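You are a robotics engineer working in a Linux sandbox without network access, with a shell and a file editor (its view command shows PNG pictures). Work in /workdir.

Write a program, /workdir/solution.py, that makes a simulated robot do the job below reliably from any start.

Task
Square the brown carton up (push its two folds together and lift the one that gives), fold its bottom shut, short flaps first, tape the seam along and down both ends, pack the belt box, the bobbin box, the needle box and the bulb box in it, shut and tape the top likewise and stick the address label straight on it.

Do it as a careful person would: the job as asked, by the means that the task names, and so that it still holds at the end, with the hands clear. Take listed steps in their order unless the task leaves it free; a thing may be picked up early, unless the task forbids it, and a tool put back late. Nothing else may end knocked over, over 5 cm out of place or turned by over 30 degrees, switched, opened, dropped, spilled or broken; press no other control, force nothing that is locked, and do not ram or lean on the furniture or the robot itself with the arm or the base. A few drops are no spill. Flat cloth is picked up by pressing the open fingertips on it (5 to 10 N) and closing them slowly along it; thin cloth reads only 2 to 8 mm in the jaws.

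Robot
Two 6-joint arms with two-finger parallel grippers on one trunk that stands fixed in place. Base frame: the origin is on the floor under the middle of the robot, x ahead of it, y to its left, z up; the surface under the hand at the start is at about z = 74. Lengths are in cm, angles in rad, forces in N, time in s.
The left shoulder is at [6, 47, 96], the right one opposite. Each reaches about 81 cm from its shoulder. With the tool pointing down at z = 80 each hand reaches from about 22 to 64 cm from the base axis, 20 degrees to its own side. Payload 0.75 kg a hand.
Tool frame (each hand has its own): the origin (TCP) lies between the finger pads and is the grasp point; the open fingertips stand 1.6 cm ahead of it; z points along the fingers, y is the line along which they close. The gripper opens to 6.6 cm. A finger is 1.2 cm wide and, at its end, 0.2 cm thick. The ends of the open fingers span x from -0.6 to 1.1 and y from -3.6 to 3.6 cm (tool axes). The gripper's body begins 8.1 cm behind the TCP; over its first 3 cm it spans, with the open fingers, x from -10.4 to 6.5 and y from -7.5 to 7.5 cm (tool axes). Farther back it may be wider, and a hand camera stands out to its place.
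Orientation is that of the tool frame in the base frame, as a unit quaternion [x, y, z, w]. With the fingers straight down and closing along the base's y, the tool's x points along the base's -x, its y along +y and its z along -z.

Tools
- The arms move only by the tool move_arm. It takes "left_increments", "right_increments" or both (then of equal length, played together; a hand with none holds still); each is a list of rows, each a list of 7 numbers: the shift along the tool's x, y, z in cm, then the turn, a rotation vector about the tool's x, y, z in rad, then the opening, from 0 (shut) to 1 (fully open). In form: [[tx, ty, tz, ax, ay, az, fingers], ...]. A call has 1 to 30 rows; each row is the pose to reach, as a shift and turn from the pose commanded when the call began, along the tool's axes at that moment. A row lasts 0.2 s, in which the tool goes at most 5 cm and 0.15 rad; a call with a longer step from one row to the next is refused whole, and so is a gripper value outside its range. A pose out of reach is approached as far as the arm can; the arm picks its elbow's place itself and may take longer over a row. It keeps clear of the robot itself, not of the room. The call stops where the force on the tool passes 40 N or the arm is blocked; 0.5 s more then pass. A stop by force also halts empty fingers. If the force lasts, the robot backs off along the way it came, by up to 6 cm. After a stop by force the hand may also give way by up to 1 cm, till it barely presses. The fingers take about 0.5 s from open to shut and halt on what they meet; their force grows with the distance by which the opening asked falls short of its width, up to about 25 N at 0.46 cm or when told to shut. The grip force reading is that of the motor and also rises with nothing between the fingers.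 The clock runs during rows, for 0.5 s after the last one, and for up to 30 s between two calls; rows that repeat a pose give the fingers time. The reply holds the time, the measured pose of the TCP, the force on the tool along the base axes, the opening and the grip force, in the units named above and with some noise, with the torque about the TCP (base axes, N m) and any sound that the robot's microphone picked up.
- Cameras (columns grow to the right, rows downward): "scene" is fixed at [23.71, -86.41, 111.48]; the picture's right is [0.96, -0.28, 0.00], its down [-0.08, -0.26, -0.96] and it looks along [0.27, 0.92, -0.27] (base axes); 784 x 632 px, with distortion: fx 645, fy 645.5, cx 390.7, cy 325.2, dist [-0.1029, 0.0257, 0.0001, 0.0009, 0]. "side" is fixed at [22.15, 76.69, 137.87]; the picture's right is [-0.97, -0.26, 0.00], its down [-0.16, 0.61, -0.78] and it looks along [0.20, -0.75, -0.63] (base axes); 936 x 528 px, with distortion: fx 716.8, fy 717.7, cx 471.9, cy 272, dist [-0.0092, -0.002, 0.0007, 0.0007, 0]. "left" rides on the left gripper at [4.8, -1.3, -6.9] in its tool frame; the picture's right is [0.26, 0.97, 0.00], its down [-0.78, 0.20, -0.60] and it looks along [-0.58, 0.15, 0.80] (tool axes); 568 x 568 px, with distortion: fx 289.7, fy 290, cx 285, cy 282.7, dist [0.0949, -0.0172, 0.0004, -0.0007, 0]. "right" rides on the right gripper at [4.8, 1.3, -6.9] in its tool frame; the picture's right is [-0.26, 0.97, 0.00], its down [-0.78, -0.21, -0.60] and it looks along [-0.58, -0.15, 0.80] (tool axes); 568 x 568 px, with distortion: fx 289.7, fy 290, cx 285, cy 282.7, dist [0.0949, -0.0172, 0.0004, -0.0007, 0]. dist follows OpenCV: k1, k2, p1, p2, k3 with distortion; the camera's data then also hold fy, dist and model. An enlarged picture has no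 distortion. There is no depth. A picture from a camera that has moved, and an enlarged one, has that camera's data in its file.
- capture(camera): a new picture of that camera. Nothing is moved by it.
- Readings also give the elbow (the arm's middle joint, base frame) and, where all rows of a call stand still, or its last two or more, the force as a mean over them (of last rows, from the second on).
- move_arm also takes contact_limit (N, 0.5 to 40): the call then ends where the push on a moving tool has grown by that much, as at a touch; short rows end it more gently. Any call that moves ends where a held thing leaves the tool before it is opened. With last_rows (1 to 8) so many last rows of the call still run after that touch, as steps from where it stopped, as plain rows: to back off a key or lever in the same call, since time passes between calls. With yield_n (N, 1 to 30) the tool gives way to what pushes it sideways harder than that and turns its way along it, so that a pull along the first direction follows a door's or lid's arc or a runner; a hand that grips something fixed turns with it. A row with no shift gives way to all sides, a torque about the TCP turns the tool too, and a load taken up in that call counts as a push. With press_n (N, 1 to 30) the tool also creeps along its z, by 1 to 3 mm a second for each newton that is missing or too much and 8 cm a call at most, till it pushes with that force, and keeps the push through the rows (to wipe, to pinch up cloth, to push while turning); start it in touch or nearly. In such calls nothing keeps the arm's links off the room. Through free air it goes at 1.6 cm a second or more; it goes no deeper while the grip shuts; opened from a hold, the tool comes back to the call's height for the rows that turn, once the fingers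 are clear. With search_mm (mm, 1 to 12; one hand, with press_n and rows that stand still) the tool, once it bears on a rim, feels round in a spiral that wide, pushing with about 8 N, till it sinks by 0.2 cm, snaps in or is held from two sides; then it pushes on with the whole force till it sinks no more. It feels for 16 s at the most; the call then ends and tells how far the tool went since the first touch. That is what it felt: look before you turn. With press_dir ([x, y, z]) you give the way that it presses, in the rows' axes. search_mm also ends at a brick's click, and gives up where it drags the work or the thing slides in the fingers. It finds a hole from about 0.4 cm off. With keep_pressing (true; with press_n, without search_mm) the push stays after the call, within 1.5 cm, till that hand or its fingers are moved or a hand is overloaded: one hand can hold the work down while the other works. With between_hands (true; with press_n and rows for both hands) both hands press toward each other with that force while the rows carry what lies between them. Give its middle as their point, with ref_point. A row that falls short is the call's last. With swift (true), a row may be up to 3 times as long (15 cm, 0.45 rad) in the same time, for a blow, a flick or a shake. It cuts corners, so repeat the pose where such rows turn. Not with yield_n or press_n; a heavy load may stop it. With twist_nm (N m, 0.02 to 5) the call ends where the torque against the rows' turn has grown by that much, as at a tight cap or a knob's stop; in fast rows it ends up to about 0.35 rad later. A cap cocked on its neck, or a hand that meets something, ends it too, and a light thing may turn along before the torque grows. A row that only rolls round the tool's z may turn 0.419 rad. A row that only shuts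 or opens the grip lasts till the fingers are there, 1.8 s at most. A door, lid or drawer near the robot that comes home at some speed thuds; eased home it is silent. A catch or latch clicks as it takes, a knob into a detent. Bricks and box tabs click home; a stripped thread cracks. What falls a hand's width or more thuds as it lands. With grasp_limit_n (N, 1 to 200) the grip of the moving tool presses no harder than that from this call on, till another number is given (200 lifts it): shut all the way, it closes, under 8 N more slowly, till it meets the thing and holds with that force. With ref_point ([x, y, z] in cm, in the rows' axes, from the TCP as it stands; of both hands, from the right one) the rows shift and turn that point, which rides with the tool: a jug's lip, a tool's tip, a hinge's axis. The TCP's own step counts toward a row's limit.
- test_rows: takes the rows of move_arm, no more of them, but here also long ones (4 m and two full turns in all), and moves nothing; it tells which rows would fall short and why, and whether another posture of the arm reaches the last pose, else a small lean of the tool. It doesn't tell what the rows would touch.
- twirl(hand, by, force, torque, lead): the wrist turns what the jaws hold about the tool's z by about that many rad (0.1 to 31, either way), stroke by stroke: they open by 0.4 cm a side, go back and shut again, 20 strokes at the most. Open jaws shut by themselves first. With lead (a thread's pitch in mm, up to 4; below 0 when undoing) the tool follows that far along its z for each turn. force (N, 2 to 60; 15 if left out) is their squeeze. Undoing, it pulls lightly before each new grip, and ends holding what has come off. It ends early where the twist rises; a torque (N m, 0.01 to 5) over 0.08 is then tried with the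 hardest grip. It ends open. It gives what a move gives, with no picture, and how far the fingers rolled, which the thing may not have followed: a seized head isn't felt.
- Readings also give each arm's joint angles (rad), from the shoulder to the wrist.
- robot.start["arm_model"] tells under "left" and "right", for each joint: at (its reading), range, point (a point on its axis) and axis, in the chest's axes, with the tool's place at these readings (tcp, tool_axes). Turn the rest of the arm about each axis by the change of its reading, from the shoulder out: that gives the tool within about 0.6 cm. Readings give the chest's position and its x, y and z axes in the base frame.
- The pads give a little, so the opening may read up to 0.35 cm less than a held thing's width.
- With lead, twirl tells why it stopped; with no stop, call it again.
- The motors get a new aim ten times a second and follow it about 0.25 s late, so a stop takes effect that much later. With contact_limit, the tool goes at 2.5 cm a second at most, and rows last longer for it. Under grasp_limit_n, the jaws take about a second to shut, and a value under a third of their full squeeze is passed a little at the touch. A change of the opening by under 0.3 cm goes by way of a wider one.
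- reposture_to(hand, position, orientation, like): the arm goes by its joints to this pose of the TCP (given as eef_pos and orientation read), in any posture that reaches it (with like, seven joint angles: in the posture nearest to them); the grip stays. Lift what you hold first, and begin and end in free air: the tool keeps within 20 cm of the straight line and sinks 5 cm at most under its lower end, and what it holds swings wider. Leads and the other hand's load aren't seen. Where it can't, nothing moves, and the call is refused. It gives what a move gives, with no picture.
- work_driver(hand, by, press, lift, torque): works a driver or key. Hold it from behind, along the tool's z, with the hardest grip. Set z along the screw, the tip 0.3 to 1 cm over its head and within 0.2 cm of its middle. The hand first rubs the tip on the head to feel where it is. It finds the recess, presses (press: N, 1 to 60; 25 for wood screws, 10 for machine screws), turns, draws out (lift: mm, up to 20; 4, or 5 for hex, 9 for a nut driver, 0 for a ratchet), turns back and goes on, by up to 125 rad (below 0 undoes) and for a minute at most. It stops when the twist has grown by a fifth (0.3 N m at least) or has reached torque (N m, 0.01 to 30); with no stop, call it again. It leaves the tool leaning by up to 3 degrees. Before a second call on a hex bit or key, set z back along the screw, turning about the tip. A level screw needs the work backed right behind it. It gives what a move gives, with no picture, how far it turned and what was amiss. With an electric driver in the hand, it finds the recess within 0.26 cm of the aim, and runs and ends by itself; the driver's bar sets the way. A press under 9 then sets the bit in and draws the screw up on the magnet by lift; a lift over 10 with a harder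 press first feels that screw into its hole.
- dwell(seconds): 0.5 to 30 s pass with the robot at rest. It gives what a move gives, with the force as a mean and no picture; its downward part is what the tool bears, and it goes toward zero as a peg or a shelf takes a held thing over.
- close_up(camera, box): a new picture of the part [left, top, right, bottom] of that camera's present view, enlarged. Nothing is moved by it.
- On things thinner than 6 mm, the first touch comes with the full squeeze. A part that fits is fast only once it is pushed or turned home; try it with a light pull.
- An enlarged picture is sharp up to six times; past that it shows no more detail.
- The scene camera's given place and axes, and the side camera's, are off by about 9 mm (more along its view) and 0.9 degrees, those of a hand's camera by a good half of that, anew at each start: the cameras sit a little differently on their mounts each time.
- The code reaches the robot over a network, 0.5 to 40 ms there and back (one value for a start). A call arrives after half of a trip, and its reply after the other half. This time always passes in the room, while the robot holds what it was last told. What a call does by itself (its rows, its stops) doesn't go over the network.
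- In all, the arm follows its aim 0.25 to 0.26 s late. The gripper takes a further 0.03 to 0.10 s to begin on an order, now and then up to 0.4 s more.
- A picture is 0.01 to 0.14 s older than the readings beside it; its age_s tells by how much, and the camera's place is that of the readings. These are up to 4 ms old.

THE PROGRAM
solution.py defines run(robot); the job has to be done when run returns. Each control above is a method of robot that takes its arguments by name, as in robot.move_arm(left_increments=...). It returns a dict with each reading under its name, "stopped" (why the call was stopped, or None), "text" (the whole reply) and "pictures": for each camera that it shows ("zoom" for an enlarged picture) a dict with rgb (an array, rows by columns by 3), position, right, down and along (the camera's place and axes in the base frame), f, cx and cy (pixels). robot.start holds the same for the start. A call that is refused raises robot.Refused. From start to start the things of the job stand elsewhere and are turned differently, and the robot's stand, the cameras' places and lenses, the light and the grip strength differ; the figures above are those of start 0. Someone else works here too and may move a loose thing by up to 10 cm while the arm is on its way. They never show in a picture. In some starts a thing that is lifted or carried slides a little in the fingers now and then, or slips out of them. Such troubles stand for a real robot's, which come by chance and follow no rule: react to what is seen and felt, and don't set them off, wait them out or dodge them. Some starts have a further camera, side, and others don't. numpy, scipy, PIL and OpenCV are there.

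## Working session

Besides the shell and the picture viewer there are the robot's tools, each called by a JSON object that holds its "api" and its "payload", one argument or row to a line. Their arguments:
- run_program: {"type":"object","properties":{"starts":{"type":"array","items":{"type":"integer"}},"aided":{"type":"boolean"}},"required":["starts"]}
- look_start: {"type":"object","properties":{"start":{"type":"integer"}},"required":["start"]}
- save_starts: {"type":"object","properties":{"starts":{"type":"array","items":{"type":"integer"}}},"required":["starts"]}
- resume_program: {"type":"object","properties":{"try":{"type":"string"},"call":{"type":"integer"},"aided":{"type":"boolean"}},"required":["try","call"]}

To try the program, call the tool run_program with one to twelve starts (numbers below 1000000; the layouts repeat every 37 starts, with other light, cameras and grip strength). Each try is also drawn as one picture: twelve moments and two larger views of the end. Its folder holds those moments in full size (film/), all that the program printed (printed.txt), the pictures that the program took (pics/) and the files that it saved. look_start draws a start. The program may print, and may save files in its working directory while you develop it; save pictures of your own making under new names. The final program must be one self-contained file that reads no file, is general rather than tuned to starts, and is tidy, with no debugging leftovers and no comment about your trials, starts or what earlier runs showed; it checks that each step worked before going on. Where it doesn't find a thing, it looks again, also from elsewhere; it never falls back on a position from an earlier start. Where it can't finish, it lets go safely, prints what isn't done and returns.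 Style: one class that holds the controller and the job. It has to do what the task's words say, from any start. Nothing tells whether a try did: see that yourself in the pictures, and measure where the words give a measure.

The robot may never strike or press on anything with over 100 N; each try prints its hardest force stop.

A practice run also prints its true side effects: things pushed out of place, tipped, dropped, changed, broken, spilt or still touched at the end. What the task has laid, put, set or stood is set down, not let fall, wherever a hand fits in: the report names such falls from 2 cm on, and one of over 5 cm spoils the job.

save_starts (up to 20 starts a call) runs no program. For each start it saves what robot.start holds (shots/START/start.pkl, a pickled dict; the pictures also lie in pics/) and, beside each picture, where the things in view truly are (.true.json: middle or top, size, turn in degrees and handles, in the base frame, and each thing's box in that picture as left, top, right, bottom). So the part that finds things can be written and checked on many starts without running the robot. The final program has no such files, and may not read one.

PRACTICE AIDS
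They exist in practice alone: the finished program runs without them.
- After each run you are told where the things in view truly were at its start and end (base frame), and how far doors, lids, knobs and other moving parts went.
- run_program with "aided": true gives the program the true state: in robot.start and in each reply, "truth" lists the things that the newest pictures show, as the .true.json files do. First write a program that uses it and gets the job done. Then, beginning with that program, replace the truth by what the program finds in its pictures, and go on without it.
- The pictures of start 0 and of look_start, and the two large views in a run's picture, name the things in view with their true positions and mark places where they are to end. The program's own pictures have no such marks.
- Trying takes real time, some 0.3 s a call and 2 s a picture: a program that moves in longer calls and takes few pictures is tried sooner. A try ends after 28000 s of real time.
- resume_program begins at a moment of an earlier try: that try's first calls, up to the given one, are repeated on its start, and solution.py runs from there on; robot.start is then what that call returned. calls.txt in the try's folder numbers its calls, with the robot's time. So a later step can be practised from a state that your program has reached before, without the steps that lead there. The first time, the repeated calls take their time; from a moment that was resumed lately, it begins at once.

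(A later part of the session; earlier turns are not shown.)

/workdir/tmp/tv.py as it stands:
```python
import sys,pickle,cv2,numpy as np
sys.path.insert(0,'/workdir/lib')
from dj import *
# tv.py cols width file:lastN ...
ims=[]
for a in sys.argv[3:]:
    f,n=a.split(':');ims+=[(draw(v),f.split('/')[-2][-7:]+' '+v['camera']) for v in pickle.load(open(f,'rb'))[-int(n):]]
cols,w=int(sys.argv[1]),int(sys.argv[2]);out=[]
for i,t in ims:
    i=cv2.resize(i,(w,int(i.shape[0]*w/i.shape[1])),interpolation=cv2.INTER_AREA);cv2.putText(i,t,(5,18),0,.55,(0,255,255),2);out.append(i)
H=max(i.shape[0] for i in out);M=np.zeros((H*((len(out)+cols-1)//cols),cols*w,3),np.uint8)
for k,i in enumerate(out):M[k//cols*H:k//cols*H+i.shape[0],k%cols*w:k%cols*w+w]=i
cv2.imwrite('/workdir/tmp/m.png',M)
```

{"api": "run_program", "payload": {
  "starts": [30,31,32,33,34,35],
  "aided": true
}}

```text
start 30: the program ran to its end; ended at 1101 s after 753 calls; force stops 0; side effects: none; picture: runs/110_start30/film.png
truly, at the start (base frame, cm): brown carton middle [44.1, -12.6, 74.2], turned -91.0 degrees; belt box middle [52.1, 17.7, 75.9], turned -85.0 degrees; brown carton inside top [39.7, -12.6, 81.8], turned -91.0 degrees; bobbin box middle [43.6, 16.7, 75.8], turned -90.0 degrees; needle box middle [33.3, 20.8, 75.6], turned 1.0 degrees; bulb box middle [33.9, 12.3, 76.1], turned 6.0 degrees; address label middle [66.7, -35.4, 81.5], turned -92.0 degrees; brown carton front bottom flap middle [35.3, -12.5, 74.2], turned to 0.0 degrees (shut 90.0, open 0.0); brown carton back bottom flap middle [35.1, -27.5, 75.1], turned to 0.0 degrees (shut 90.0, open 0.0); brown carton left bottom flap middle [35.7, -9.0, 74.8], turned to 0.0 degrees (shut 90.0, open 0.0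); order tray middle [42.1, 17.1, 74.6], turned -87.0 degrees; brown carton right bottom flap middle [35.5, -31.0, 74.4], turned to -0.0 degrees (shut 90.0, open 0.0); brown carton back wall middle [44.0, -27.6, 75.1], turned to 178.0 degrees (shut 90.0, open 0.0); brown carton left wall middle [44.2, -9.1, 74.8], turned to 2.0 degrees (shut 90.0, open 0.0); brown carton right wall middle [44.0, -31.1, 74.4], turned to 2.0 degrees (shut 90.0, open 0.0); brown carton left top flap middle [52.7, -9.2, 74.8], turned to 0.0 degrees (shut 90.0, open 0.0)
truly, at the end (base frame, cm): brown carton middle [34.6, -17.2, 79.2], turned 145.0 degrees; belt box middle [40.7, -13.4, 76.1], turned 55.0 degrees; brown carton inside top [39.0, -10.9, 74.8], turned 145.0 degrees; bobbin box middle [35.9, -9.7, 76.1], turned 56.0 degrees; bulb box middle [39.4, -10.6, 81.5], turned 54.0 degrees; address label middle [37.1, -13.3, 84.5], turned -125.0 degrees; brown carton front top flap middle [36.8, -14.1, 84.3], turned to 90.5 degrees (shut 90.0, open 0.0); brown carton left top flap middle [45.0, -15.1, 83.6], turned to 95.3 degrees (shut 90.0, open 0.0); red tape gun middle [42.6, -51.2, 76.9], turned -16.0 degrees; brown carton left wall middle [48.2, -17.2, 79.2], turned to 89.5 degrees (shut 90.0, open 0.0); brown carton back top flap middle [41.1, -7.7, 84.3], turned to 90.4 degrees (shut 90.0, open 0.0); brown carton right top flap middle [32.9, -6.6, 83.7], turned to 92.8 degrees (shut 90.0, open 0.0); order tray middle [42.1, 17.1, 74.6], turned -87.0 degrees; brown carton front bottom flap middle [36.8, -14.1, 74.2], turned to 90.0 degrees (shut 90.0, open 0.0); brown carton left bottom flap middle [45.0, -15.1, 74.5], turned to 89.7 degrees (shut 90.0, open 0.0); brown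 carton right wall middle [29.8, -4.5, 79.2], turned to 89.5 degrees (shut 90.0, open 0.0)
truly, parts that move: brown carton front bottom flap turns from 90 (shut) to 0 (open) degrees: 0 at the start, -1.5 to 90.7 on the way, 90 at the end; brown carton back bottom flap turns from 90 (shut) to 0 (open) degrees: 0 at the start, -8.1 to 90.6 on the way, 90 at the end; brown carton left bottom flap turns from 90 (shut) to 0 (open) degrees: 0 at the start, -1.6 to 150.4 on the way, 89.7 at the end; brown carton right bottom flap turns from 90 (shut) to 0 (open) degrees: -0 at the start, -3.1 to 156.2 on the way, 89.7 at the end; brown carton back wall turns from 90 (shut) to 0 (open) degrees: 178 at the start, 45 to 178 on the way, 90.5 at the end; brown carton left wall turns from 90 (shut) to 0 (open) degrees: 2 at the start, 2 to 135 on the way, 89.5 at the end; brown carton right wall turns from 90 (shut) to 0 (open) degrees: 2 at the start, 2 to 135 on the way, 89.5 at the end; brown carton left top flap turns from 90 (shut) to 0 (open) degrees: 0 at the start, -0.2 to 157 on the way, 95.3 at the end
   label off by [-0.3 -0. ] -0.14
The carton is packed, taped and labelled.
real 1748s

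start 31: the program ran to its end; ended at 987 s after 689 calls; force stops 0; side effects: none; picture: runs/110_start31/film.png
truly, at the start (base frame, cm): brown carton middle [48.1, 4.3, 74.2], turned -83.0 degrees; belt box middle [58.5, 30.9, 75.9], turned -87.0 degrees; brown carton inside top [43.7, 3.8, 81.8], turned -83.0 degrees; bobbin box middle [50.0, 30.3, 75.8], turned -92.0 degrees; needle box middle [39.9, 34.8, 75.6], turned -1.0 degrees; bulb box middle [40.0, 26.3, 76.1], turned 4.0 degrees; address label middle [72.6, -21.9, 81.5], turned -90.0 degrees; brown carton front bottom flap middle [39.3, 3.3, 74.2], turned to 0.0 degrees (shut 90.0, open 0.0); brown carton left bottom flap middle [39.3, 6.8, 74.8], turned to 0.0 degrees (shut 90.0, open 0.0); brown carton back bottom flap middle [41.0, -11.6, 75.1], turned to 0.0 degrees (shut 90.0, open 0.0); order tray middle [48.5, 30.7, 74.6], turned -89.0 degrees; brown carton right bottom flap middle [41.8, -15.0, 74.4], turned to -0.0 degrees (shut 90.0, open 0.0); brown carton left wall middle [47.7, 7.8, 74.8], turned to 2.0 degrees (shut 90.0, open 0.0); brown carton back wall middle [49.8, -10.6, 75.1], turned to 178.0 degrees (shut 90.0, open 0.0); brown carton right wall middle [50.2, -14.1, 74.4], turned to 2.0 degrees (shut 90.0, open 0.0); brown carton left top flap middle [56.2, 8.8, 74.8], turned to 0.0 degrees (shut 90.0, open 0.0)
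truly, at the end (base frame, cm): brown carton middle [34.2, -17.2, 79.2], turned 148.0 degrees; belt box middle [40.3, -12.6, 76.1], turned 59.0 degrees; brown carton inside top [38.2, -10.6, 74.8], turned 148.0 degrees; bobbin box middle [34.7, -9.6, 76.1], turned 58.0 degrees; needle box middle [38.4, -10.5, 78.6], turned 58.0 degrees; bulb box middle [38.3, -10.4, 81.5], turned -122.0 degrees; address label middle [36.4, -12.7, 84.5], turned -121.0 degrees; brown carton front top flap middle [36.2, -13.9, 84.3], turned to 90.6 degrees (shut 90.0, open 0.0); brown carton left top flap middle [44.5, -14.5, 83.6], turned to 95.4 degrees (shut 90.0, open 0.0); red tape gun middle [50.0, -35.2, 76.9], turned 2.0 degrees; order tray middle [48.5, 30.7, 74.6], turned -89.0 degrees; brown carton left wall middle [47.8, -16.5, 79.2], turned to 89.9 degrees (shut 90.0, open 0.0); brown carton right top flap middle [32.0, -6.8, 83.6], turned to 94.3 degrees (shut 90.0, open 0.0); brown carton back top flap middle [40.3, -7.3, 84.3], turned to 90.4 degrees (shut 90.0, open 0.0); brown carton front bottom flap middle [36.2, -13.9, 74.2], turned to 90.0 degrees (shut 90.0, open 0.0); brown carton left bottom flap middle [44.5, -14.5, 74.5], turned to 89.7 degrees (shut 90.0, open 0.0)
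truly, parts that move: brown carton front bottom flap turns from 90 (shut) to 0 (open) degrees: 0 at the start, -0.9 to 90.7 on the way, 90 at the end; brown carton left bottom flap turns from 90 (shut) to 0 (open) degrees: 0 at the start, -2.2 to 153.3 on the way, 89.7 at the end; brown carton back bottom flap turns from 90 (shut) to 0 (open) degrees: 0 at the start, -6.9 to 90.7 on the way, 90 at the end; brown carton right bottom flap turns from 90 (shut) to 0 (open) degrees: -0 at the start, -2.2 to 155.6 on the way, 89.7 at the end; brown carton left wall turns from 90 (shut) to 0 (open) degrees: 2 at the start, 2 to 135 on the way, 89.9 at the end; brown carton back wall turns from 90 (shut) to 0 (open) degrees: 178 at the start, 45 to 178 on the way, 90.1 at the end; brown carton right wall turns from 90 (shut) to 0 (open) degrees: 2 at the start, 2 to 135 on the way, 89.9 at the end; brown carton left top flap turns from 90 (shut) to 0 (open) degrees: 0 at the start, -0.3 to 156.9 on the way, 95.4 at the end
   label off by [-0.5  0.4] 0.83
The carton is packed, taped and labelled.
real 1575s

start 32: the program ran to its end; ended at 1086 s after 744 calls; force stops 0; side effects: none; picture: runs/110_start32/film.png
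truly, at the start (base frame, cm): brown carton middle [43.5, -1.4, 74.2], turned -93.0 degrees; belt box middle [51.4, 24.6, 75.9], turned -89.0 degrees; brown carton inside top [39.1, -1.1, 81.8], turned -93.0 degrees; bobbin box middle [42.9, 24.3, 75.8], turned -94.0 degrees; needle box middle [33.0, 29.3, 75.6], turned -3.0 degrees; bulb box middle [32.8, 20.8, 76.1], turned 2.0 degrees; address label middle [65.2, -25.3, 81.5], turned -99.0 degrees; brown carton back bottom flap middle [33.7, -15.8, 75.1], turned to 0.0 degrees (shut 90.0, open 0.0); brown carton front bottom flap middle [34.6, -0.8, 74.2], turned to 0.0 degrees (shut 90.0, open 0.0); brown carton left bottom flap middle [35.2, 2.6, 74.8], turned to 0.0 degrees (shut 90.0, open 0.0); order tray middle [41.4, 24.9, 74.6], turned -91.0 degrees; brown carton back wall middle [42.6, -16.3, 75.1], turned to 178.0 degrees (shut 90.0, open 0.0); brown carton right bottom flap middle [33.9, -19.3, 74.4], turned to -0.0 degrees (shut 90.0, open 0.0); brown carton left wall middle [43.7, 2.1, 74.8], turned to 2.0 degrees (shut 90.0, open 0.0); brown carton right wall middle [42.4, -19.9, 74.4], turned to 2.0 degrees (shut 90.0, open 0.0); brown carton back top flap middle [51.5, -16.9, 75.1], turned to 0.0 degrees (shut 90.0, open 0.0)
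truly, at the end (base frame, cm): brown carton middle [31.7, -16.2, 79.2], turned 138.0 degrees; belt box middle [38.8, -13.9, 76.3], turned 48.0 degrees; brown carton inside top [36.8, -10.5, 74.8], turned 138.0 degrees; bobbin box middle [33.9, -9.1, 76.0], turned -131.0 degrees; needle box middle [36.8, -10.5, 78.6], turned -132.0 degrees; bulb box middle [36.7, -10.6, 81.5], turned -132.0 degrees; address label middle [34.6, -12.9, 84.5], turned -131.0 degrees; brown carton front top flap middle [34.2, -13.3, 84.3], turned to 90.5 degrees (shut 90.0, open 0.0); brown carton left top flap middle [42.3, -15.3, 83.6], turned to 95.0 degrees (shut 90.0, open 0.0); order tray middle [41.4, 24.8, 74.6], turned -91.0 degrees; brown carton left wall middle [45.2, -17.9, 79.2], turned to 90.1 degrees (shut 90.0, open 0.0); red tape gun middle [50.4, -42.8, 76.9], turned 13.0 degrees; brown carton back top flap middle [39.4, -7.6, 84.3], turned to 90.4 degrees (shut 90.0, open 0.0); brown carton right top flap middle [31.3, -5.6, 83.6], turned to 94.6 degrees (shut 90.0, open 0.0); brown carton front bottom flap middle [34.2, -13.3, 74.2], turned to 90.0 degrees (shut 90.0, open 0.0); brown carton left bottom flap middle [42.3, -15.3, 74.5], turned to 89.7 degrees (shut 90.0, open 0.0)
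truly, parts that move: brown carton back bottom flap turns from 90 (shut) to 0 (open) degrees: 0 at the start, -3.2 to 90.7 on the way, 90 at the end; brown carton front bottom flap turns from 90 (shut) to 0 (open) degrees: 0 at the start, -3 to 90.7 on the way, 90 at the end; brown carton left bottom flap turns from 90 (shut) to 0 (open) degrees: 0 at the start, -2.1 to 155.1 on the way, 89.7 at the end; brown carton back wall turns from 90 (shut) to 0 (open) degrees: 178 at the start, 45 to 178 on the way, 89.9 at the end; brown carton right bottom flap turns from 90 (shut) to 0 (open) degrees: -0 at the start, -2.6 to 155.7 on the way, 89.7 at the end; brown carton left wall turns from 90 (shut) to 0 (open) degrees: 2 at the start, 2 to 135 on the way, 90.1 at the end; brown carton right wall turns from 90 (shut) to 0 (open) degrees: 2 at the start, 2 to 135 on the way, 90.1 at the end; brown carton back top flap turns from 90 (shut) to 0 (open) degrees: 0 at the start, -70.4 to 90.7 on the way, 90.4 at the end
   no rips at 0 (12.549999999999999, 0.6, 78, -3)
   no rips at 0 (12.549999999999999, 0.6, 78, -3)
   no rips at 0 (12.549999999999999, 0.6, 78, -3)
   label off by [-0.3  0. ] -0.68
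The carton is packed, taped and labelled.
real 1727s

start 33: the program ran to its end; ended at 1189 s after 816 calls; force stops 0; side effects: none; picture: runs/110_start33/film.png
truly, at the start (base frame, cm): brown carton middle [39.4, 5.1, 74.2], turned -99.0 degrees; belt box middle [47.8, 32.1, 75.9], turned -86.0 degrees; brown carton inside top [35.0, 5.9, 81.8], turned -99.0 degrees; bobbin box middle [39.3, 31.4, 75.8], turned -91.0 degrees; needle box middle [29.2, 35.8, 75.6], turned 0.0 degrees; bulb box middle [29.4, 27.3, 76.1], turned 5.0 degrees; address label middle [58.8, -21.2, 81.5], turned -85.0 degrees; order tray middle [37.8, 31.8, 74.6], turned -88.0 degrees; brown carton back bottom flap middle [28.2, -8.2, 75.1], turned to 0.0 degrees (shut 90.0, open 0.0); brown carton front bottom flap middle [30.6, 6.6, 74.2], turned to 0.0 degrees (shut 90.0, open 0.0); brown carton left bottom flap middle [31.6, 10.0, 74.8], turned to 0.0 degrees (shut 90.0, open 0.0); brown carton back wall middle [37.0, -9.7, 75.1], turned to 178.0 degrees (shut 90.0, open 0.0); brown carton right bottom flap middle [28.0, -11.8, 74.4], turned to -0.0 degrees (shut 90.0, open 0.0); brown carton left wall middle [39.9, 8.6, 74.8], turned to 2.0 degrees (shut 90.0, open 0.0); brown carton back top flap middle [45.7, -11.1, 75.1], turned to 0.0 degrees (shut 90.0, open 0.0); brown carton front top flap middle [48.1, 3.7, 74.2], turned to 0.0 degrees (shut 90.0, open 0.0)
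truly, at the end (base frame, cm): brown carton middle [30.5, -19.4, 79.2], turned 136.0 degrees; belt box middle [37.7, -16.5, 76.2], turned -134.0 degrees; brown carton inside top [35.8, -13.8, 74.8], turned 136.0 degrees; bobbin box middle [32.7, -12.0, 76.1], turned 47.0 degrees; needle box middle [35.8, -13.8, 78.6], turned -133.0 degrees; bulb box middle [35.7, -13.6, 81.5], turned -134.0 degrees; address label middle [33.2, -15.9, 84.5], turned -134.0 degrees; brown carton front top flap middle [33.1, -16.6, 84.3], turned to 90.4 degrees (shut 90.0, open 0.0); brown carton left top flap middle [41.0, -18.9, 83.6], turned to 95.1 degrees (shut 90.0, open 0.0); order tray middle [37.8, 31.8, 74.6], turned -88.0 degrees; brown carton left wall middle [43.8, -21.6, 79.2], turned to 89.1 degrees (shut 90.0, open 0.0); red tape gun middle [45.9, -38.4, 76.9], turned 3.0 degrees; brown carton back top flap middle [38.4, -10.9, 84.3], turned to 90.3 degrees (shut 90.0, open 0.0); brown carton right top flap middle [30.5, -8.6, 83.8], turned to 91.7 degrees (shut 90.0, open 0.0); brown carton left bottom flap middle [41.0, -18.9, 74.5], turned to 89.7 degrees (shut 90.0, open 0.0); brown carton front bottom flap middle [33.1, -16.6, 74.2], turned to 90.0 degrees (shut 90.0, open 0.0)
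truly, parts that move: brown carton back bottom flap turns from 90 (shut) to 0 (open) degrees: 0 at the start, -1.5 to 90.6 on the way, 90 at the end; brown carton front bottom flap turns from 90 (shut) to 0 (open) degrees: 0 at the start, -1.5 to 90.6 on the way, 90 at the end; brown carton left bottom flap turns from 90 (shut) to 0 (open) degrees: 0 at the start, -2.4 to 155.1 on the way, 89.7 at the end; brown carton back wall turns from 90 (shut) to 0 (open) degrees: 178 at the start, 45 to 178 on the way, 90.9 at the end; brown carton right bottom flap turns from 90 (shut) to 0 (open) degrees: -0 at the start, -1.8 to 155.2 on the way, 89.7 at the end; brown carton left wall turns from 90 (shut) to 0 (open) degrees: 2 at the start, 2 to 135 on the way, 89.1 at the end; brown carton back top flap turns from 90 (shut) to 0 (open) degrees: 0 at the start, -70 to 90.6 on the way, 90.3 at the end; brown carton front top flap turns from 90 (shut) to 0 (open) degrees: 0 at the start, -71.3 to 90.6 on the way, 90.4 at the end
   bare left 0.0 [1.3]
Could not check the bottom's tape: a stretch of the seam is bare.
   at 340 ['check_tape:789']
   label off by [-0.5 -0. ] -0.27
The carton is packed, taped and labelled.
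real 1869s

start 34: the program ran to its end; ended at 1324 s after 939 calls; force stops 0; side effects: none; picture: runs/110_start34/film.png
truly, at the start (base frame, cm): brown carton middle [43.7, -2.3, 74.2], turned -87.0 degrees; belt box middle [53.5, 25.4, 75.9], turned -97.0 degrees; brown carton inside top [39.2, -2.6, 81.8], turned -87.0 degrees; bobbin box middle [45.1, 26.2, 75.8], turned -102.0 degrees; needle box middle [35.9, 32.4, 75.6], turned -11.0 degrees; bulb box middle [34.6, 24.0, 76.1], turned -6.0 degrees; address label middle [66.3, -27.5, 81.5], turned -83.0 degrees; order tray middle [43.6, 26.9, 74.6], turned -99.0 degrees; brown carton front bottom flap middle [34.8, -2.9, 74.2], turned to 0.0 degrees (shut 90.0, open 0.0); brown carton left bottom flap middle [35.0, 0.6, 74.8], turned to 0.0 degrees (shut 90.0, open 0.0); brown carton back bottom flap middle [35.7, -17.9, 75.1], turned to 0.0 degrees (shut 90.0, open 0.0); brown carton left wall middle [43.5, 1.2, 74.8], turned to 2.0 degrees (shut 90.0, open 0.0); brown carton back wall middle [44.6, -17.3, 75.1], turned to 178.0 degrees (shut 90.0, open 0.0); brown carton right bottom flap middle [36.3, -21.3, 74.4], turned to -0.0 degrees (shut 90.0, open 0.0); brown carton right wall middle [44.8, -20.8, 74.4], turned to 2.0 degrees (shut 90.0, open 0.0); brown carton left top flap middle [51.9, 1.7, 74.8], turned to 0.0 degrees (shut 90.0, open 0.0)
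truly, at the end (base frame, cm): brown carton middle [33.1, -15.8, 79.2], turned 139.0 degrees; belt box middle [40.0, -12.6, 76.2], turned -129.0 degrees; brown carton inside top [38.1, -10.0, 74.8], turned 139.0 degrees; needle box middle [37.9, -9.9, 78.6], turned -130.0 degrees; bulb box middle [38.0, -9.8, 81.5], turned -130.0 degrees; address label middle [35.5, -12.2, 84.5], turned -131.0 degrees; brown carton front top flap middle [35.6, -12.9, 84.3], turned to 90.5 degrees (shut 90.0, open 0.0); red tape gun middle [43.4, -39.6, 76.9], turned -5.0 degrees; brown carton left top flap middle [43.6, -14.8, 83.6], turned to 94.9 degrees (shut 90.0, open 0.0); order tray middle [43.6, 26.9, 74.6], turned -99.0 degrees; brown carton left wall middle [46.5, -17.2, 79.2], turned to 89.1 degrees (shut 90.0, open 0.0); brown carton back top flap middle [40.5, -6.9, 84.3], turned to 90.3 degrees (shut 90.0, open 0.0); brown carton right top flap middle [32.5, -5.1, 83.8], turned to 91.9 degrees (shut 90.0, open 0.0); brown carton front bottom flap middle [35.6, -12.9, 74.2], turned to 90.0 degrees (shut 90.0, open 0.0); brown carton left bottom flap middle [43.6, -14.8, 74.5], turned to 89.7 degrees (shut 90.0, open 0.0); brown carton right wall middle [29.6, -2.6, 79.2], turned to 89.1 degrees (shut 90.0, open 0.0)
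truly, parts that move: brown carton front bottom flap turns from 90 (shut) to 0 (open) degrees: 0 at the start, -1.5 to 90.6 on the way, 90 at the end; brown carton left bottom flap turns from 90 (shut) to 0 (open) degrees: 0 at the start, -2.1 to 155.3 on the way, 89.7 at the end; brown carton back bottom flap turns from 90 (shut) to 0 (open) degrees: 0 at the start, -5.4 to 90.5 on the way, 90 at the end; brown carton left wall turns from 90 (shut) to 0 (open) degrees: 2 at the start, 2 to 135 on the way, 89.1 at the end; brown carton back wall turns from 90 (shut) to 0 (open) degrees: 178 at the start, 45 to 178 on the way, 90.9 at the end; brown carton right bottom flap turns from 90 (shut) to 0 (open) degrees: -0 at the start, -2.9 to 146.5 on the way, 89.7 at the end; brown carton right wall turns from 90 (shut) to 0 (open) degrees: 2 at the start, 2 to 135 on the way, 89.1 at the end; brown carton left top flap turns from 90 (shut) to 0 (open) degrees: 0 at the start, -0.1 to 156.5 on the way, 94.9 at the end
   no rips at 0 (12.549999999999999, 0.6, 78, -3)
   no rips at 0 (12.549999999999999, 0.6, 78, -3)
   bare left 0.0 [1.3]
Could not check the top's tape: a stretch of the seam is bare.
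   at 681 ['check_tape:789']
   bare left 0.0 [1.3]
Could not check the top's tape: a stretch of the seam is bare.
   at 783 ['check_tape:789']
   label off by [-0.4 -0.1] 0.08
The carton is packed, taped and labelled.
real 2183s

start 35: the program ran to its end; ended at 1005 s after 704 calls; force stops 0; side effects: none; picture: runs/110_start35/film.png
truly, at the start (base frame, cm): brown carton middle [44.2, 6.9, 74.2], turned -95.0 degrees; belt box middle [51.8, 31.5, 75.9], turned -88.0 degrees; brown carton inside top [39.7, 7.3, 81.8], turned -95.0 degrees; bobbin box middle [43.3, 31.0, 75.8], turned -93.0 degrees; needle box middle [33.3, 35.6, 75.6], turned -2.0 degrees; bulb box middle [33.3, 27.1, 76.1], turned 3.0 degrees; address label middle [62.8, -19.5, 81.5], turned -90.0 degrees; brown carton back bottom flap middle [34.0, -7.3, 75.1], turned to 0.0 degrees (shut 90.0, open 0.0); brown carton right bottom flap middle [34.1, -10.8, 74.4], turned to -0.0 degrees (shut 90.0, open 0.0); brown carton back wall middle [42.9, -8.0, 75.1], turned to 178.0 degrees (shut 90.0, open 0.0); brown carton front bottom flap middle [35.3, 7.7, 74.2], turned to 0.0 degrees (shut 90.0, open 0.0); brown carton left bottom flap middle [36.0, 11.1, 74.8], turned to 0.0 degrees (shut 90.0, open 0.0); brown carton back top flap middle [51.7, -8.8, 75.1], turned to 0.0 degrees (shut 90.0, open 0.0); brown carton left wall middle [44.5, 10.4, 74.8], turned to 2.0 degrees (shut 90.0, open 0.0); order tray middle [41.8, 31.4, 74.6], turned -90.0 degrees; brown carton front top flap middle [53.0, 6.1, 74.2], turned to 0.0 degrees (shut 90.0, open 0.0)
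truly, at the end (base frame, cm): brown carton middle [33.1, -16.1, 86.6], turned -35.0 degrees; belt box middle [51.8, 31.5, 75.9], turned -88.0 degrees; brown carton inside top [37.6, -9.9, 91.1], turned -35.0 degrees; bobbin box middle [43.3, 31.0, 75.8], turned -93.0 degrees; needle box middle [33.3, 35.6, 75.6], turned -2.0 degrees; bulb box middle [33.3, 27.1, 76.1], turned 3.0 degrees; address label middle [62.8, -19.5, 81.5], turned -90.0 degrees; brown carton back bottom flap middle [40.0, -6.8, 91.7], turned to 90.4 degrees (shut 90.0, open 0.0); brown carton left bottom flap middle [31.6, -5.7, 91.1], turned to 94.0 degrees (shut 90.0, open 0.0); brown carton back wall middle [42.2, -3.7, 86.6], turned to 91.1 degrees (shut 90.0, open 0.0); brown carton right wall middle [46.8, -16.4, 86.6], turned to 88.9 degrees (shut 90.0, open 0.0); brown carton right bottom flap middle [43.7, -14.1, 91.1], turned to 93.4 degrees (shut 90.0, open 0.0); brown carton front bottom flap middle [35.3, -13.0, 91.7], turned to 90.4 degrees (shut 90.0, open 0.0); brown carton left wall middle [28.5, -3.5, 86.6], turned to 88.9 degrees (shut 90.0, open 0.0); red tape gun middle [42.8, -37.4, 76.9], turned -14.0 degrees; brown carton right top flap middle [46.8, -16.4, 78.2], turned to -0.5 degrees (shut 90.0, open 0.0)
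truly, parts that move: brown carton back bottom flap turns from 90 (shut) to 0 (open) degrees: 0 at the start, -2 to 90.6 on the way, 90.4 at the end; brown carton right bottom flap turns from 90 (shut) to 0 (open) degrees: -0 at the start, -1.9 to 154 on the way, 93.4 at the end; brown carton back wall turns from 90 (shut) to 0 (open) degrees: 178 at the start, 45 to 178 on the way, 91.1 at the end; brown carton front bottom flap turns from 90 (shut) to 0 (open) degrees: 0 at the start, -3.5 to 90.6 on the way, 90.4 at the end; brown carton left bottom flap turns from 90 (shut) to 0 (open) degrees: 0 at the start, -2.4 to 154.9 on the way, 94 at the end; brown carton back top flap turns from 90 (shut) to 0 (open) degrees: 0 at the start, -1.2 to 1.6 on the way, 1.1 at the end; brown carton left wall turns from 90 (shut) to 0 (open) degrees: 2 at the start, 2 to 135 on the way, 88.9 at the end; brown carton front top flap turns from 90 (shut) to 0 (open) degrees: 0 at the start, 0 to 17.1 on the way, 2.6 at the end
   no rips at 0 (12.549999999999999, 0.6, 78, -3)
   no rips at 0 (12.549999999999999, 0.6, 78, -3)
   no rips at -0.8 (12.549999999999999, 0.6, 78, -3)
   no rips at 0.8 (12.549999999999999, 0.6, 78, -3)
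   bare left 0.0 [-1.3  1.3]
Could not check the bottom's tape: a stretch of the seam is bare.
   at 392 ['check_tape:789']
   bare left 1.0 [6.5]
Could not check the bottom's tape: a stretch of the seam is bare.
   at 496 ['check_tape:789']
   bare left 1.0 [6.5]
Could not check the bottom's tape: a stretch of the seam is bare.
   at 599 ['check_tape:789']
   bare left 1.0 [6.5]
Could not check the bottom's tape: a stretch of the seam is bare.
   at 703 ['check_tape:789']
real 1636s
```

```bash
cd /workdir; python - <<'EOF'
import re
for st in range(30,36):
    L=open(f'runs/110_start{st}/log.txt').read().split('\n');on=False
    print('---',st)
    for l in L:
        if 'angles' in l: on=True;print(re.sub(r'\(-?[\d.]+, (\d+)\)',r'\1',l));continue
        if on and l.startswith('== '): on=False
        if 'bare' in l and not l.startswith('Could'): print(l)
        if on and (l.startswith(' G') and 'cut' not in l or 'heard' in l): print(re.sub(r' K \[.*?\] -?\d+','',re.sub(r' +',' ',l))[:150])
EOF
```

```text
--- 30
   angles [78, 78, 78, 78]
 G approach #345 est [13.7 -1.2 0.4] true [13. -0.3 0.3] axis [-2. 12.] b 78/78 g 2.16 rot [ 1. -3. -1.] cmd [13.7 -1.3 0.4]
 ! 347 ['heard: rip, rip']
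 G stroke #348 est [12.8 -1.3 -5.2] true [12.6 0.1 -6.1] axis [ 0. 10.] b 78/75 g 2.2 rot [ 3. -5. -4.] cmd [10.7 -1. -5.4]
 ! 352 ['heard: snap']
   angles [78, 78, 74, 68]
 G approach #660 est [13.7 -1.4 0.2] true [13.6 -1.1 0.1] axis [-4. 12.] b 78/77 g 2.16 rot [ 1. -2. -1.] cmd [13.7 -1.3 0.4]
 ! 662 ['heard: rip, rip, snap, rip']
 G stroke #663 est [12.3 -1. -5.5] true [12.8 0.3 -6.2] axis [-3. 11.] b 68/66 g 2.2 rot [ 2. -4. -4.] cmd [10.4 -1. -5.2]
 ! 666 ['heard: snap']
--- 31
   angles [78, 78, 78, 78]
 G approach #285 est [13.7 -1.3 0.6] true [13.4 0. 0.7] axis [-6. 13.] b 78/78 g 2.16 rot [-0. -2. 0.] cmd [13.7 -1.3 0.4]
 ! 287 ['heard: rip, rip']
 G stroke #288 est [12.6 -1.4 -5.2] true [12.8 1.3 -5.8] axis [-2. 11.] b 77/76 g 2.21 rot [ 2. -6. -2.] cmd [10.6 -1.1 -5.4]
 ! 291 ['heard: snap']
   angles [78, 78, 72, 64]
 G approach #602 est [13.7 -1.3 0.4] true [13.4 -1.5 0. ] axis [-7. 13.] b 77/77 g 2.16 rot [-1. 1. -0.] cmd [13.7 -1.3 0.4]
 ! 604 ['heard: rip, rip, snap, rip']
 G stroke #605 est [12.4 -1.2 -5.8] true [12.9 -0.7 -6.9] axis [-8. 11.] b 65/62 g 2.21 rot [ 0. -1. -3.] cmd [10.2 -0.9 -5.2]
 ! 608 ['heard: snap']
--- 32
   angles [78, 78, 78, 78]
 G approach #302 est [13.7 -1.2 0.5] true [13.3 -0.6 0.6] axis [-3. 12.] b 77/77 g 2.17 rot [ 0. -3. -1.] cmd [13.7 -1.3 0.4]
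 G stroke #305 est [12.9 -2.1 -2.3] true [12.2 0.3 1. ] axis [ 1. 16.] b 80/89 g 2.37 rot [ -5. -10. 7.] cmd [10.6 -1.1 -5.4]
 G approach #311 est [13.7 -1.3 0.5] true [14.2 2.6 0.1] axis [ 5. 16.] b 78/76 g 2.21 rot [ -1. -11. -5.] cmd [13.7 -1.3 0.4]
 G stroke #314 est [11.7 -1.1 -5.9] true [13. 4.9 -6.4] axis [12. 14.] b 78/76 g 2.26 rot [ 3. -18. -6.] cmd [10.3 -1.1 -5.3]
 G approach #321 est [13.6 -2.1 0.3] true [13.9 0.6 -0.5] axis [-1. 15.] b 78/74 g 2.21 rot [-2. -7. -5.] cmd [13.7 -2.1 0.4]
 ! 323 ['heard: rip, rip']
 G stroke #324 est [12.3 -1.9 -5.8] true [12.8 1. -6.6] axis [-0. 15.] b 77/74 g 2.22 rot [-2. -8. -5.] cmd [10.6 -1.9 -5.4]
 ! 327 ['heard: snap']
   angles [78, 76, 74, 70]
 G approach #641 est [13.6 -1.2 0.3] true [12.6 -0.4 0.2] axis [-9. 10.] b 76/76 g 2.17 rot [ 1. -2. -1.] cmd [13.7 -1.3 0.4]
 G stroke #644 est [13.8 -2.5 -1.9] true [11.9 -0.6 1. ] axis [-8. 14.] b 73/81 g 2.41 rot [-4. -6. 7.] cmd [10.4 -1.2 -5.3]
 G approach #649 est [13.7 -1.4 0.5] true [13.7 -0.5 -1. ] axis [-11. 12.] b 76/71 g 2.25 rot [-1. -1. -5.] cmd [13.7 -1.3 0.4]
 ! 651 ['heard: rip, rip, snap, rip']
 G stroke #652 est [12.6 -1.1 -5.7] true [12.9 -0.3 -7.1] axis [-11. 12.] b 69/64 g 2.26 rot [-1. 0. -5.] cmd [10. -1.1 -5.3]
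 ! 655 ['heard: snap']
--- 33
   angles [78, 78, 78, 78]
 G approach #305 est [13.6 -1.1 0.2] true [12.9 0.1 0.1] axis [-3. 14.] b 78/78 g 2.16 rot [-1. -2. -1.] cmd [13.7 -1.3 0.4]
 ! 307 ['heard: rip']
 G stroke #308 est [12.5 -1.2 -5.3] true [12.7 1.6 -7. ] axis [ 1. 10.] b 78/73 g 2.3 rot [ 3. -6. -6.] cmd [10.7 -1.1 -5.4]
 ! 312 ['heard: snap']
   bare left 0.0 [1.3]
   angles [78, 78, 78, 78]
 G approach #409 est [13.7 -1.3 0.2] true [13. -0.8 0.2] axis [-5. 12.] b 77/78 g 2.16 rot [ 0. -1. 0.] cmd [13.7 -1.3 0.4]
 ! 411 ['heard: rip']
 G stroke #412 est [12.2 -1.2 -5.3] true [12.6 0.6 -6.7] axis [ 0. 10.] b 77/73 g 2.3 rot [ 2. -6. -5.] cmd [10.6 -1.1 -5.4]
 ! 415 ['heard: snap']
   angles [72, 70, 70, 66]
 G approach #721 est [13.7 -1.2 0.5] true [13.5 0.3 0.4] axis [-8. 11.] b 70/70 g 2.16 rot [-0. -4. -0.] cmd [13.8 -1.3 0.4]
 ! 723 ['heard: rip, snap, rip']
 G stroke #724 est [11.8 -1.2 -5.4] true [12.9 -0.1 -6.9] axis [-9. 12.] b 66/62 g 2.3 rot [-1. -1. -5.] cmd [10.5 -1.3 -5.3]
 ! 727 ['heard: snap']
--- 34
   angles [78, 78, 78, 78]
 G approach #308 est [13.8 -1.2 0.3] true [12.9 -0.5 0.4] axis [-4. 13.] b 77/77 g 2.18 rot [-0. -1. -0.] cmd [13.7 -1.3 0.4]
 G stroke #311 est [13.1 -2.1 -2.4] true [11.8 0.7 1.1] axis [ 2. 18.] b 80/90 g 2.4 rot [-6. -9. 7.] cmd [10.7 -1.1 -5.4]
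 G approach #318 est [13.8 -1.1 0.3] true [13.5 2.3 -0. ] axis [ 4. 15.] b 78/76 g 2.21 rot [-0. -9. -4.] cmd [13.7 -1.3 0.4]
 G stroke #321 est [12.5 -1. -5.9] true [12.8 3.4 -6.6] axis [ 7. 14.] b 78/75 g 2.3 rot [ 1. -11. -6.] cmd [10.4 -1. -5.3]
 G approach #326 est [13.7 -2.1 0.7] true [13.5 0.4 -0.3] axis [ 0. 15.] b 78/74 g 2.24 rot [-2. -5. -5.] cmd [13.7 -2.1 0.4]
 ! 328 ['heard: rip, rip']
 G stroke #329 est [12.7 -2. -5. ] true [12.6 0.6 -6. ] axis [ 1. 15.] b 78/74 g 2.24 rot [-2. -5. -5.] cmd [10.6 -1.9 -5.4]
 ! 332 ['heard: snap']
   angles [70, 70, 68, 68]
 G approach #648 est [13.7 -1.2 0.4] true [12.7 -0.4 0.3] axis [-9. 11.] b 68/68 g 2.18 rot [-1. -1. -1.] cmd [13.8 -1.3 0.4]
 ! 650 ['heard: rip']
 G stroke #651 est [11.7 -1.5 -4.7] true [12.6 1.5 -6. ] axis [-2. 12.] b 66/61 g 2.3 rot [-0. -7. -6.] cmd [10.3 -1.2 -5.3]
 ! 653 ['heard: snap']
   bare left 0.0 [1.3]
   angles [74, 72, 72, 70]
 G approach #748 est [13.7 -1.1 0.1] true [13.1 -0.4 0.1] axis [-10. 11.] b 72/72 g 2.18 rot [-0. -1. -1.] cmd [13.8 -1.3 0.4]
 ! 750 ['heard: rip']
 G stroke #751 est [13.6 -2.4 -2. ] true [12. -0.5 0.9] axis [-8. 13.] b 71/79 g 2.37 rot [-4. -7. 7.] cmd [10.3 -1.2 -5.3]
 ! 755 ['heard: snap']
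   bare left 0.0 [1.3]
   angles [68, 68, 68, 66]
 G approach #848 est [13.8 -1.2 0.4] true [13.2 0.1 0.4] axis [-9. 10.] b 66/66 g 2.18 rot [-0. -3. -1.] cmd [13.8 -1.3 0.4]
 ! 850 ['heard: rip, snap, rip']
 G stroke #851 est [12.2 -1. -5.7] true [12.8 1.5 -7. ] axis [-5. 10.] b 65/61 g 2.27 rot [ 2. -5. -5.] cmd [10.3 -1.2 -5.3]
 ! 854 ['heard: snap']
--- 35
   angles [78, 78, 78, 78]
 G approach #331 est [13.9 -1.4 0.5] true [12.5 -0.1 0.5] axis [-6. 12.] b 78/77 g 2.17 rot [ 0. -0. -1.] cmd [13.7 -1.3 0.4]
 G stroke #334 est [13.4 -2.7 -2.2] true [11.7 -0.1 1.3] axis [-3. 18.] b 81/89 g 2.42 rot [-6. -6. 7.] cmd [10.7 -1. -5.4]
 G approach #340 est [13.7 -1.3 0.5] true [13.1 2.5 -0.7] axis [-0. 13.] b 78/73 g 2.25 rot [ 1. -6. -7.] cmd [13.7 -1.3 0.4]
 G stroke #343 est [12.8 -1.1 -5.1] true [12.6 2.5 -6.4] axis [ 2. 12.] b 78/73 g 2.25 rot [ 2. -7. -7.] cmd [10.4 -1. -5.3]
 G approach #348 est [13.8 -2. 0.5] true [13.5 1.7 -0.7] axis [ 2. 12.] b 78/73 g 2.25 rot [ 2. -7. -7.] cmd [13.7 -2.1 0.4]
 G stroke #351 est [12.7 -2. -5.6] true [12.6 1.7 -6.9] axis [ 2. 11.] b 78/72 g 2.25 rot [ 3. -7. -7.] cmd [10.7 -1.8 -5.4]
 G approach #355 est [13.8 -0.6 0.4] true [13.5 3.2 -0.9] axis [ 2. 11.] b 77/72 g 2.25 rot [ 3. -7. -7.] cmd [13.7 -0.5 0.4]
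 G stroke #358 est [12.7 -0.4 -5.5] true [12.6 3.4 -6.8] axis [ 2. 11.] b 78/73 g 2.25 rot [ 2. -7. -7.] cmd [10.7 -0.2 -5.4]
 ! 364 ['heard: snap']
   bare left 0.0 [-1.3  1.3]
   angles [78, 78, 78, 78]
 G approach #461 est [13.8 -1.3 0. ] true [13.6 -0.5 -0.1] axis [-7. 12.] b 77/76 g 2.16 rot [ 0. 0. -1.] cmd [13.7 -1.3 0.4]
 ! 463 ['heard: rip, rip']
 G stroke #464 est [11.9 -1.1 -5.6] true [12.6 0.8 -7. ] axis [-1. 8.] b 77/72 g 2.25 rot [ 4. -3. -6.] cmd [10.7 -1.1 -5.4]
 ! 467 ['heard: snap']
   bare left 1.0 [6.5]
   angles [78, 78, 78, 78]
 G approach #564 est [13.7 -1.2 0.4] true [13.4 -0.3 0.1] axis [-5. 12.] b 78/76 g 2.16 rot [ 1. -0. -2.] cmd [13.7 -1.3 0.4]
 ! 566 ['heard: rip, rip']
 G stroke #567 est [11.9 -1.4 -4.8] true [12.6 1.7 -6.2] axis [ 2. 10.] b 77/72 g 2.25 rot [ 3. -7. -7.] cmd [10.7 -1.1 -5.4]
 ! 571 ['heard: snap']
   bare left 1.0 [6.5]
   angles [78, 78, 78, 78]
 G approach #666 est [13.6 -1.2 0.3] true [13. -0.7 0.2] axis [-8. 12.] b 78/77 g 2.17 rot [ 0. 0. -1.] cmd [13.7 -1.3 0.4]
 ! 668 ['heard: rip, rip']
 G stroke #669 est [11.5 -1.4 -4.7] true [12.5 1.7 -5.9] axis [ 3. 10.] b 77/72 g 2.28 rot [ 3. -8. -6.] cmd [10.6 -1.1 -5.4]
 ! 673 ['heard: snap']
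   bare left 1.0 [6.5]
```

```bash
cd /workdir; python tmp/tv.py 3 520 runs/110_start35/trouble_496.pkl:3 runs/110_start35/trouble_703.pkl:3 2>&1 | tail -3; ls runs/110_start35/*.pkl | grep trouble
```

```text
    f,n=a.split(':');ims+=[(draw(v),f.split('/')[-2][-7:]+' '+v['camera']) for v in pickle.load(open(f,'rb'))[-int(n):]]
                                                                                                ~~~~^^^^^^^^
FileNotFoundError: [Errno 2] No such file or directory: 'runs/110_start35/trouble_496.pkl'
runs/110_start35/trouble_393.pkl
runs/110_start35/trouble_497.pkl
runs/110_start35/trouble_600.pkl
runs/110_start35/trouble_704.pkl
```

```bash
cd /workdir; python tmp/tv.py 3 520 runs/110_start35/trouble_497.pkl:3 runs/110_start35/trouble_704.pkl:3 2>&1 | tail -3; sed -n '/== 11 hold/,/bare/p' runs/110_start35/log.txt | sed -n '48,100p' | cut -c1-180
```

```text
== 13 put the tape gun back #380
   standing [ 37.2 -10.  146.8  90.4  90.   85.5  90.   84.5]
   bare left 0.0 [-1.3  1.3]
== 11 hold the bottom shut #429
   gun [ 1.1 -0.  -0.3 -0.4 -0.3 -1.3] [[114, 131], [17, 19]]
 G approach #436 est [-14.9  -0.2  -5. ] true [-15.8  -0.5  -4.6] axis [-0.  1.] b -18/-18 K [ 0.1 -0.3] -1 g 2.17 rot [ 1. -1.  0.] cmd [-15.   -0.3  -5. ]
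   T approach [33.0, -16.9, 86.6]y-35.0t90 bbf:91 fbf:90 lbf:94 rbf:95 rw:89
   ! 438 ['heard: rip, rip']
 G stroke   #439 est [-10.3  -0.5   1.5] true [-11.7  -1.3   1.3] axis [-0. -1.] b -20/-18 K [ 0.1 -0.3] -1 g 2.18 rot [1. 1. 2.] cmd [-9.8 -0.7  1. ]
   T stroke [33.0, -16.9, 86.6]y-35.0t90 bbf:91 fbf:90 lbf:94 rbf:95 rw:89
 G approach #445 est [-9.9 -0.1  2.7] true [-10.7  -1.    3. ] axis [ 0. -2.] b 0/1 K [ 0.1 -0.4] -1 g 2.17 rot [1. 2. 0.] cmd [-9.8 -0.1  2.7]
   T approach [33.0, -16.8, 86.6]y-35.0t90 bbf:91 fbf:90 lbf:94 rbf:95 rw:89
   ! 447 ['heard: rip, rip, rip']
 G stroke   #448 est [-2.8  0.4  1.1] true [-3.6  0.1  1.5] axis [ 0. -0.] b 6/7 K [ 0.1 -0.4] -1 g 2.16 rot [1. 0. 0.] cmd [-2.4  0.8 -0.1]
   T stroke [33.0, -16.8, 86.6]y-35.0t90 bbf:91 fbf:90 lbf:94 rbf:95 rw:89
   ! 453 ['heard: rip, rip']
 G at 10    #454 est [10.6  0.4  1.1] true [9.7 1.  1.6] axis [-1. -0.] b 15/15 K [ 0.3 -0.8] -2 g 2.16 rot [ 1. -0.  0.] cmd [10.5  0.6  0.1]
   T at 10 [33.0, -16.3, 86.6]y-36.0t90 bbf:90 fbf:90 lbf:94 rbf:94 rw:89
   ! 456 ['heard: snap, rip']
   angles [(0.6, 78), (-2, 78), (-4, 78), (-5.6, 78)]
 G approach #461 est [13.8 -1.3  0. ] true [13.6 -0.5 -0.1] axis [-7. 12.] b 77/76 K [ 0.3 -0.8] -2 g 2.16 rot [ 0.  0. -1.] cmd [13.7 -1.3  0.4]
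   T approach [33.0, -16.3, 86.6]y-36.0t90 bbf:90 fbf:90 lbf:94 rbf:94 rw:89
   ! 463 ['heard: rip, rip']
 G stroke   #464 est [11.9 -1.1 -5.6] true [12.6  0.8 -7. ] axis [-1.  8.] b 77/72 K [ 0.3 -0.8] -2 g 2.25 rot [ 4. -3. -6.] cmd [10.7 -1.1 -5.4]
   T stroke [33.0, -16.3, 86.6]y-36.0t90 bbf:90 fbf:90 lbf:94 rbf:94 rw:89
   ! 467 ['heard: snap']
 G cut      #468 est [18.8  0.1  1. ] true [19.1  0.7  1.4] axis [-1. -1.] b 15/12 K [ 0.3 -0.8] -2 g 2.24 rot [ 1.  1. -3.] cmd [19.  -0.3  1. ]
   T cut [33.0, -16.3, 86.6]y-36.0t90 bbf:90 fbf:90 lbf:94 rbf:94 rw:89
== 12 tape the bottom #470
over its place #474 g 2.23
   T over its place [33.0, -16.3, 86.6]y-36.0t90 bbf:90 fbf:90 lbf:94 rbf:94 rw:89
laid #477 g 2.18
   T laid [33.0, -16.3, 86.6]y-36.0t90 bbf:90 fbf:90 lbf:94 rbf:94 rw:89
== 13 put the tape gun back #482
   standing [ 37.2 -10.1 144.9  89.6  90.   86.5  90.   85.1]
   bare left 1.0 [6.5]
== 11 hold the bottom shut #532
   gun [ 1.2 -0.  -0.4 -0.6  1.4 -2.1] [[159, 188], [18, 20]]
 G approach #539 est [-14.9  -0.1  -5. ] true [-15.9  -0.3  -4.6] axis [0. 1.] b -18/-18 K [ 0.2 -0.6] -1 g 2.16 rot [ 2. -0.  0.] cmd [-15.   -0.3  -5. ]
   T approach [33.0, -16.5, 86.6]y-36.0t90 bbf:91 fbf:90 ftf:4 lbf:94 rw:89
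   ! 541 ['heard: rip, rip']
 G stroke   #542 est [-9.8 -0.4  1.7] true [-12.   -0.8   1.3] axis [-0. -0.] b -20/-16 K [ 0.2 -0.5] -1 g 2.25 rot [2. 0. 4.] cmd [-9.7 -0.7  1. ]
   T stroke [32.9, -16.5, 86.6]y-36.0t90 bbf:91 fbf:90 ftf:4 lbf:94 rw:89
 G approach #548 est [-9.9 -0.1  2.7] true [-11.2  -0.8   3. ] axis [ 0. -1.] b 0/2 K [ 0.2 -0.5] -1 g 2.17 rot [2. 1. 1.] cmd [-9.8 -0.1  2.7]
   T approach [32.9, -16.5, 86.6]y-36.0t90 bbf:91 fbf:90 ftf:4 lbf:94 rw:89
   ! 550 ['heard: rip, rip']
 G stroke   #551 est [-2.9 -0.2  1. ] true [-3.9 -0.4  1.5] axis [ 0. -0.] b 6/7 K [ 0.2 -0.5] -1 g 2.16 rot [2. 0. 0.] cmd [-2.4  0.8 -0.2]
   T stroke [32.9, -16.5, 86.6]y-36.0t90 bbf:91 fbf:90 ftf:4 lbf:94 rw:89
   ! 556 ['heard: rip']
 G at 10    #557 est [10.8  0.   1. ] true [9.6 0.6 1.6] axis [ 1. -0.] b 15/15 K [ 0.6 -0.9] -1 g 2.16 rot [ 2. -0.  0.] cmd [10.5  0.6  0.1]
   T at 10 [32.8, -16.0, 86.6]y-36.0t90 bbf:90 fbf:90 lbf:94 rw:89
   ! 559 ['heard: snap, rip']
   angles [(0.6, 78), (-2, 78), (-4, 78), (-5.6, 78)]
```

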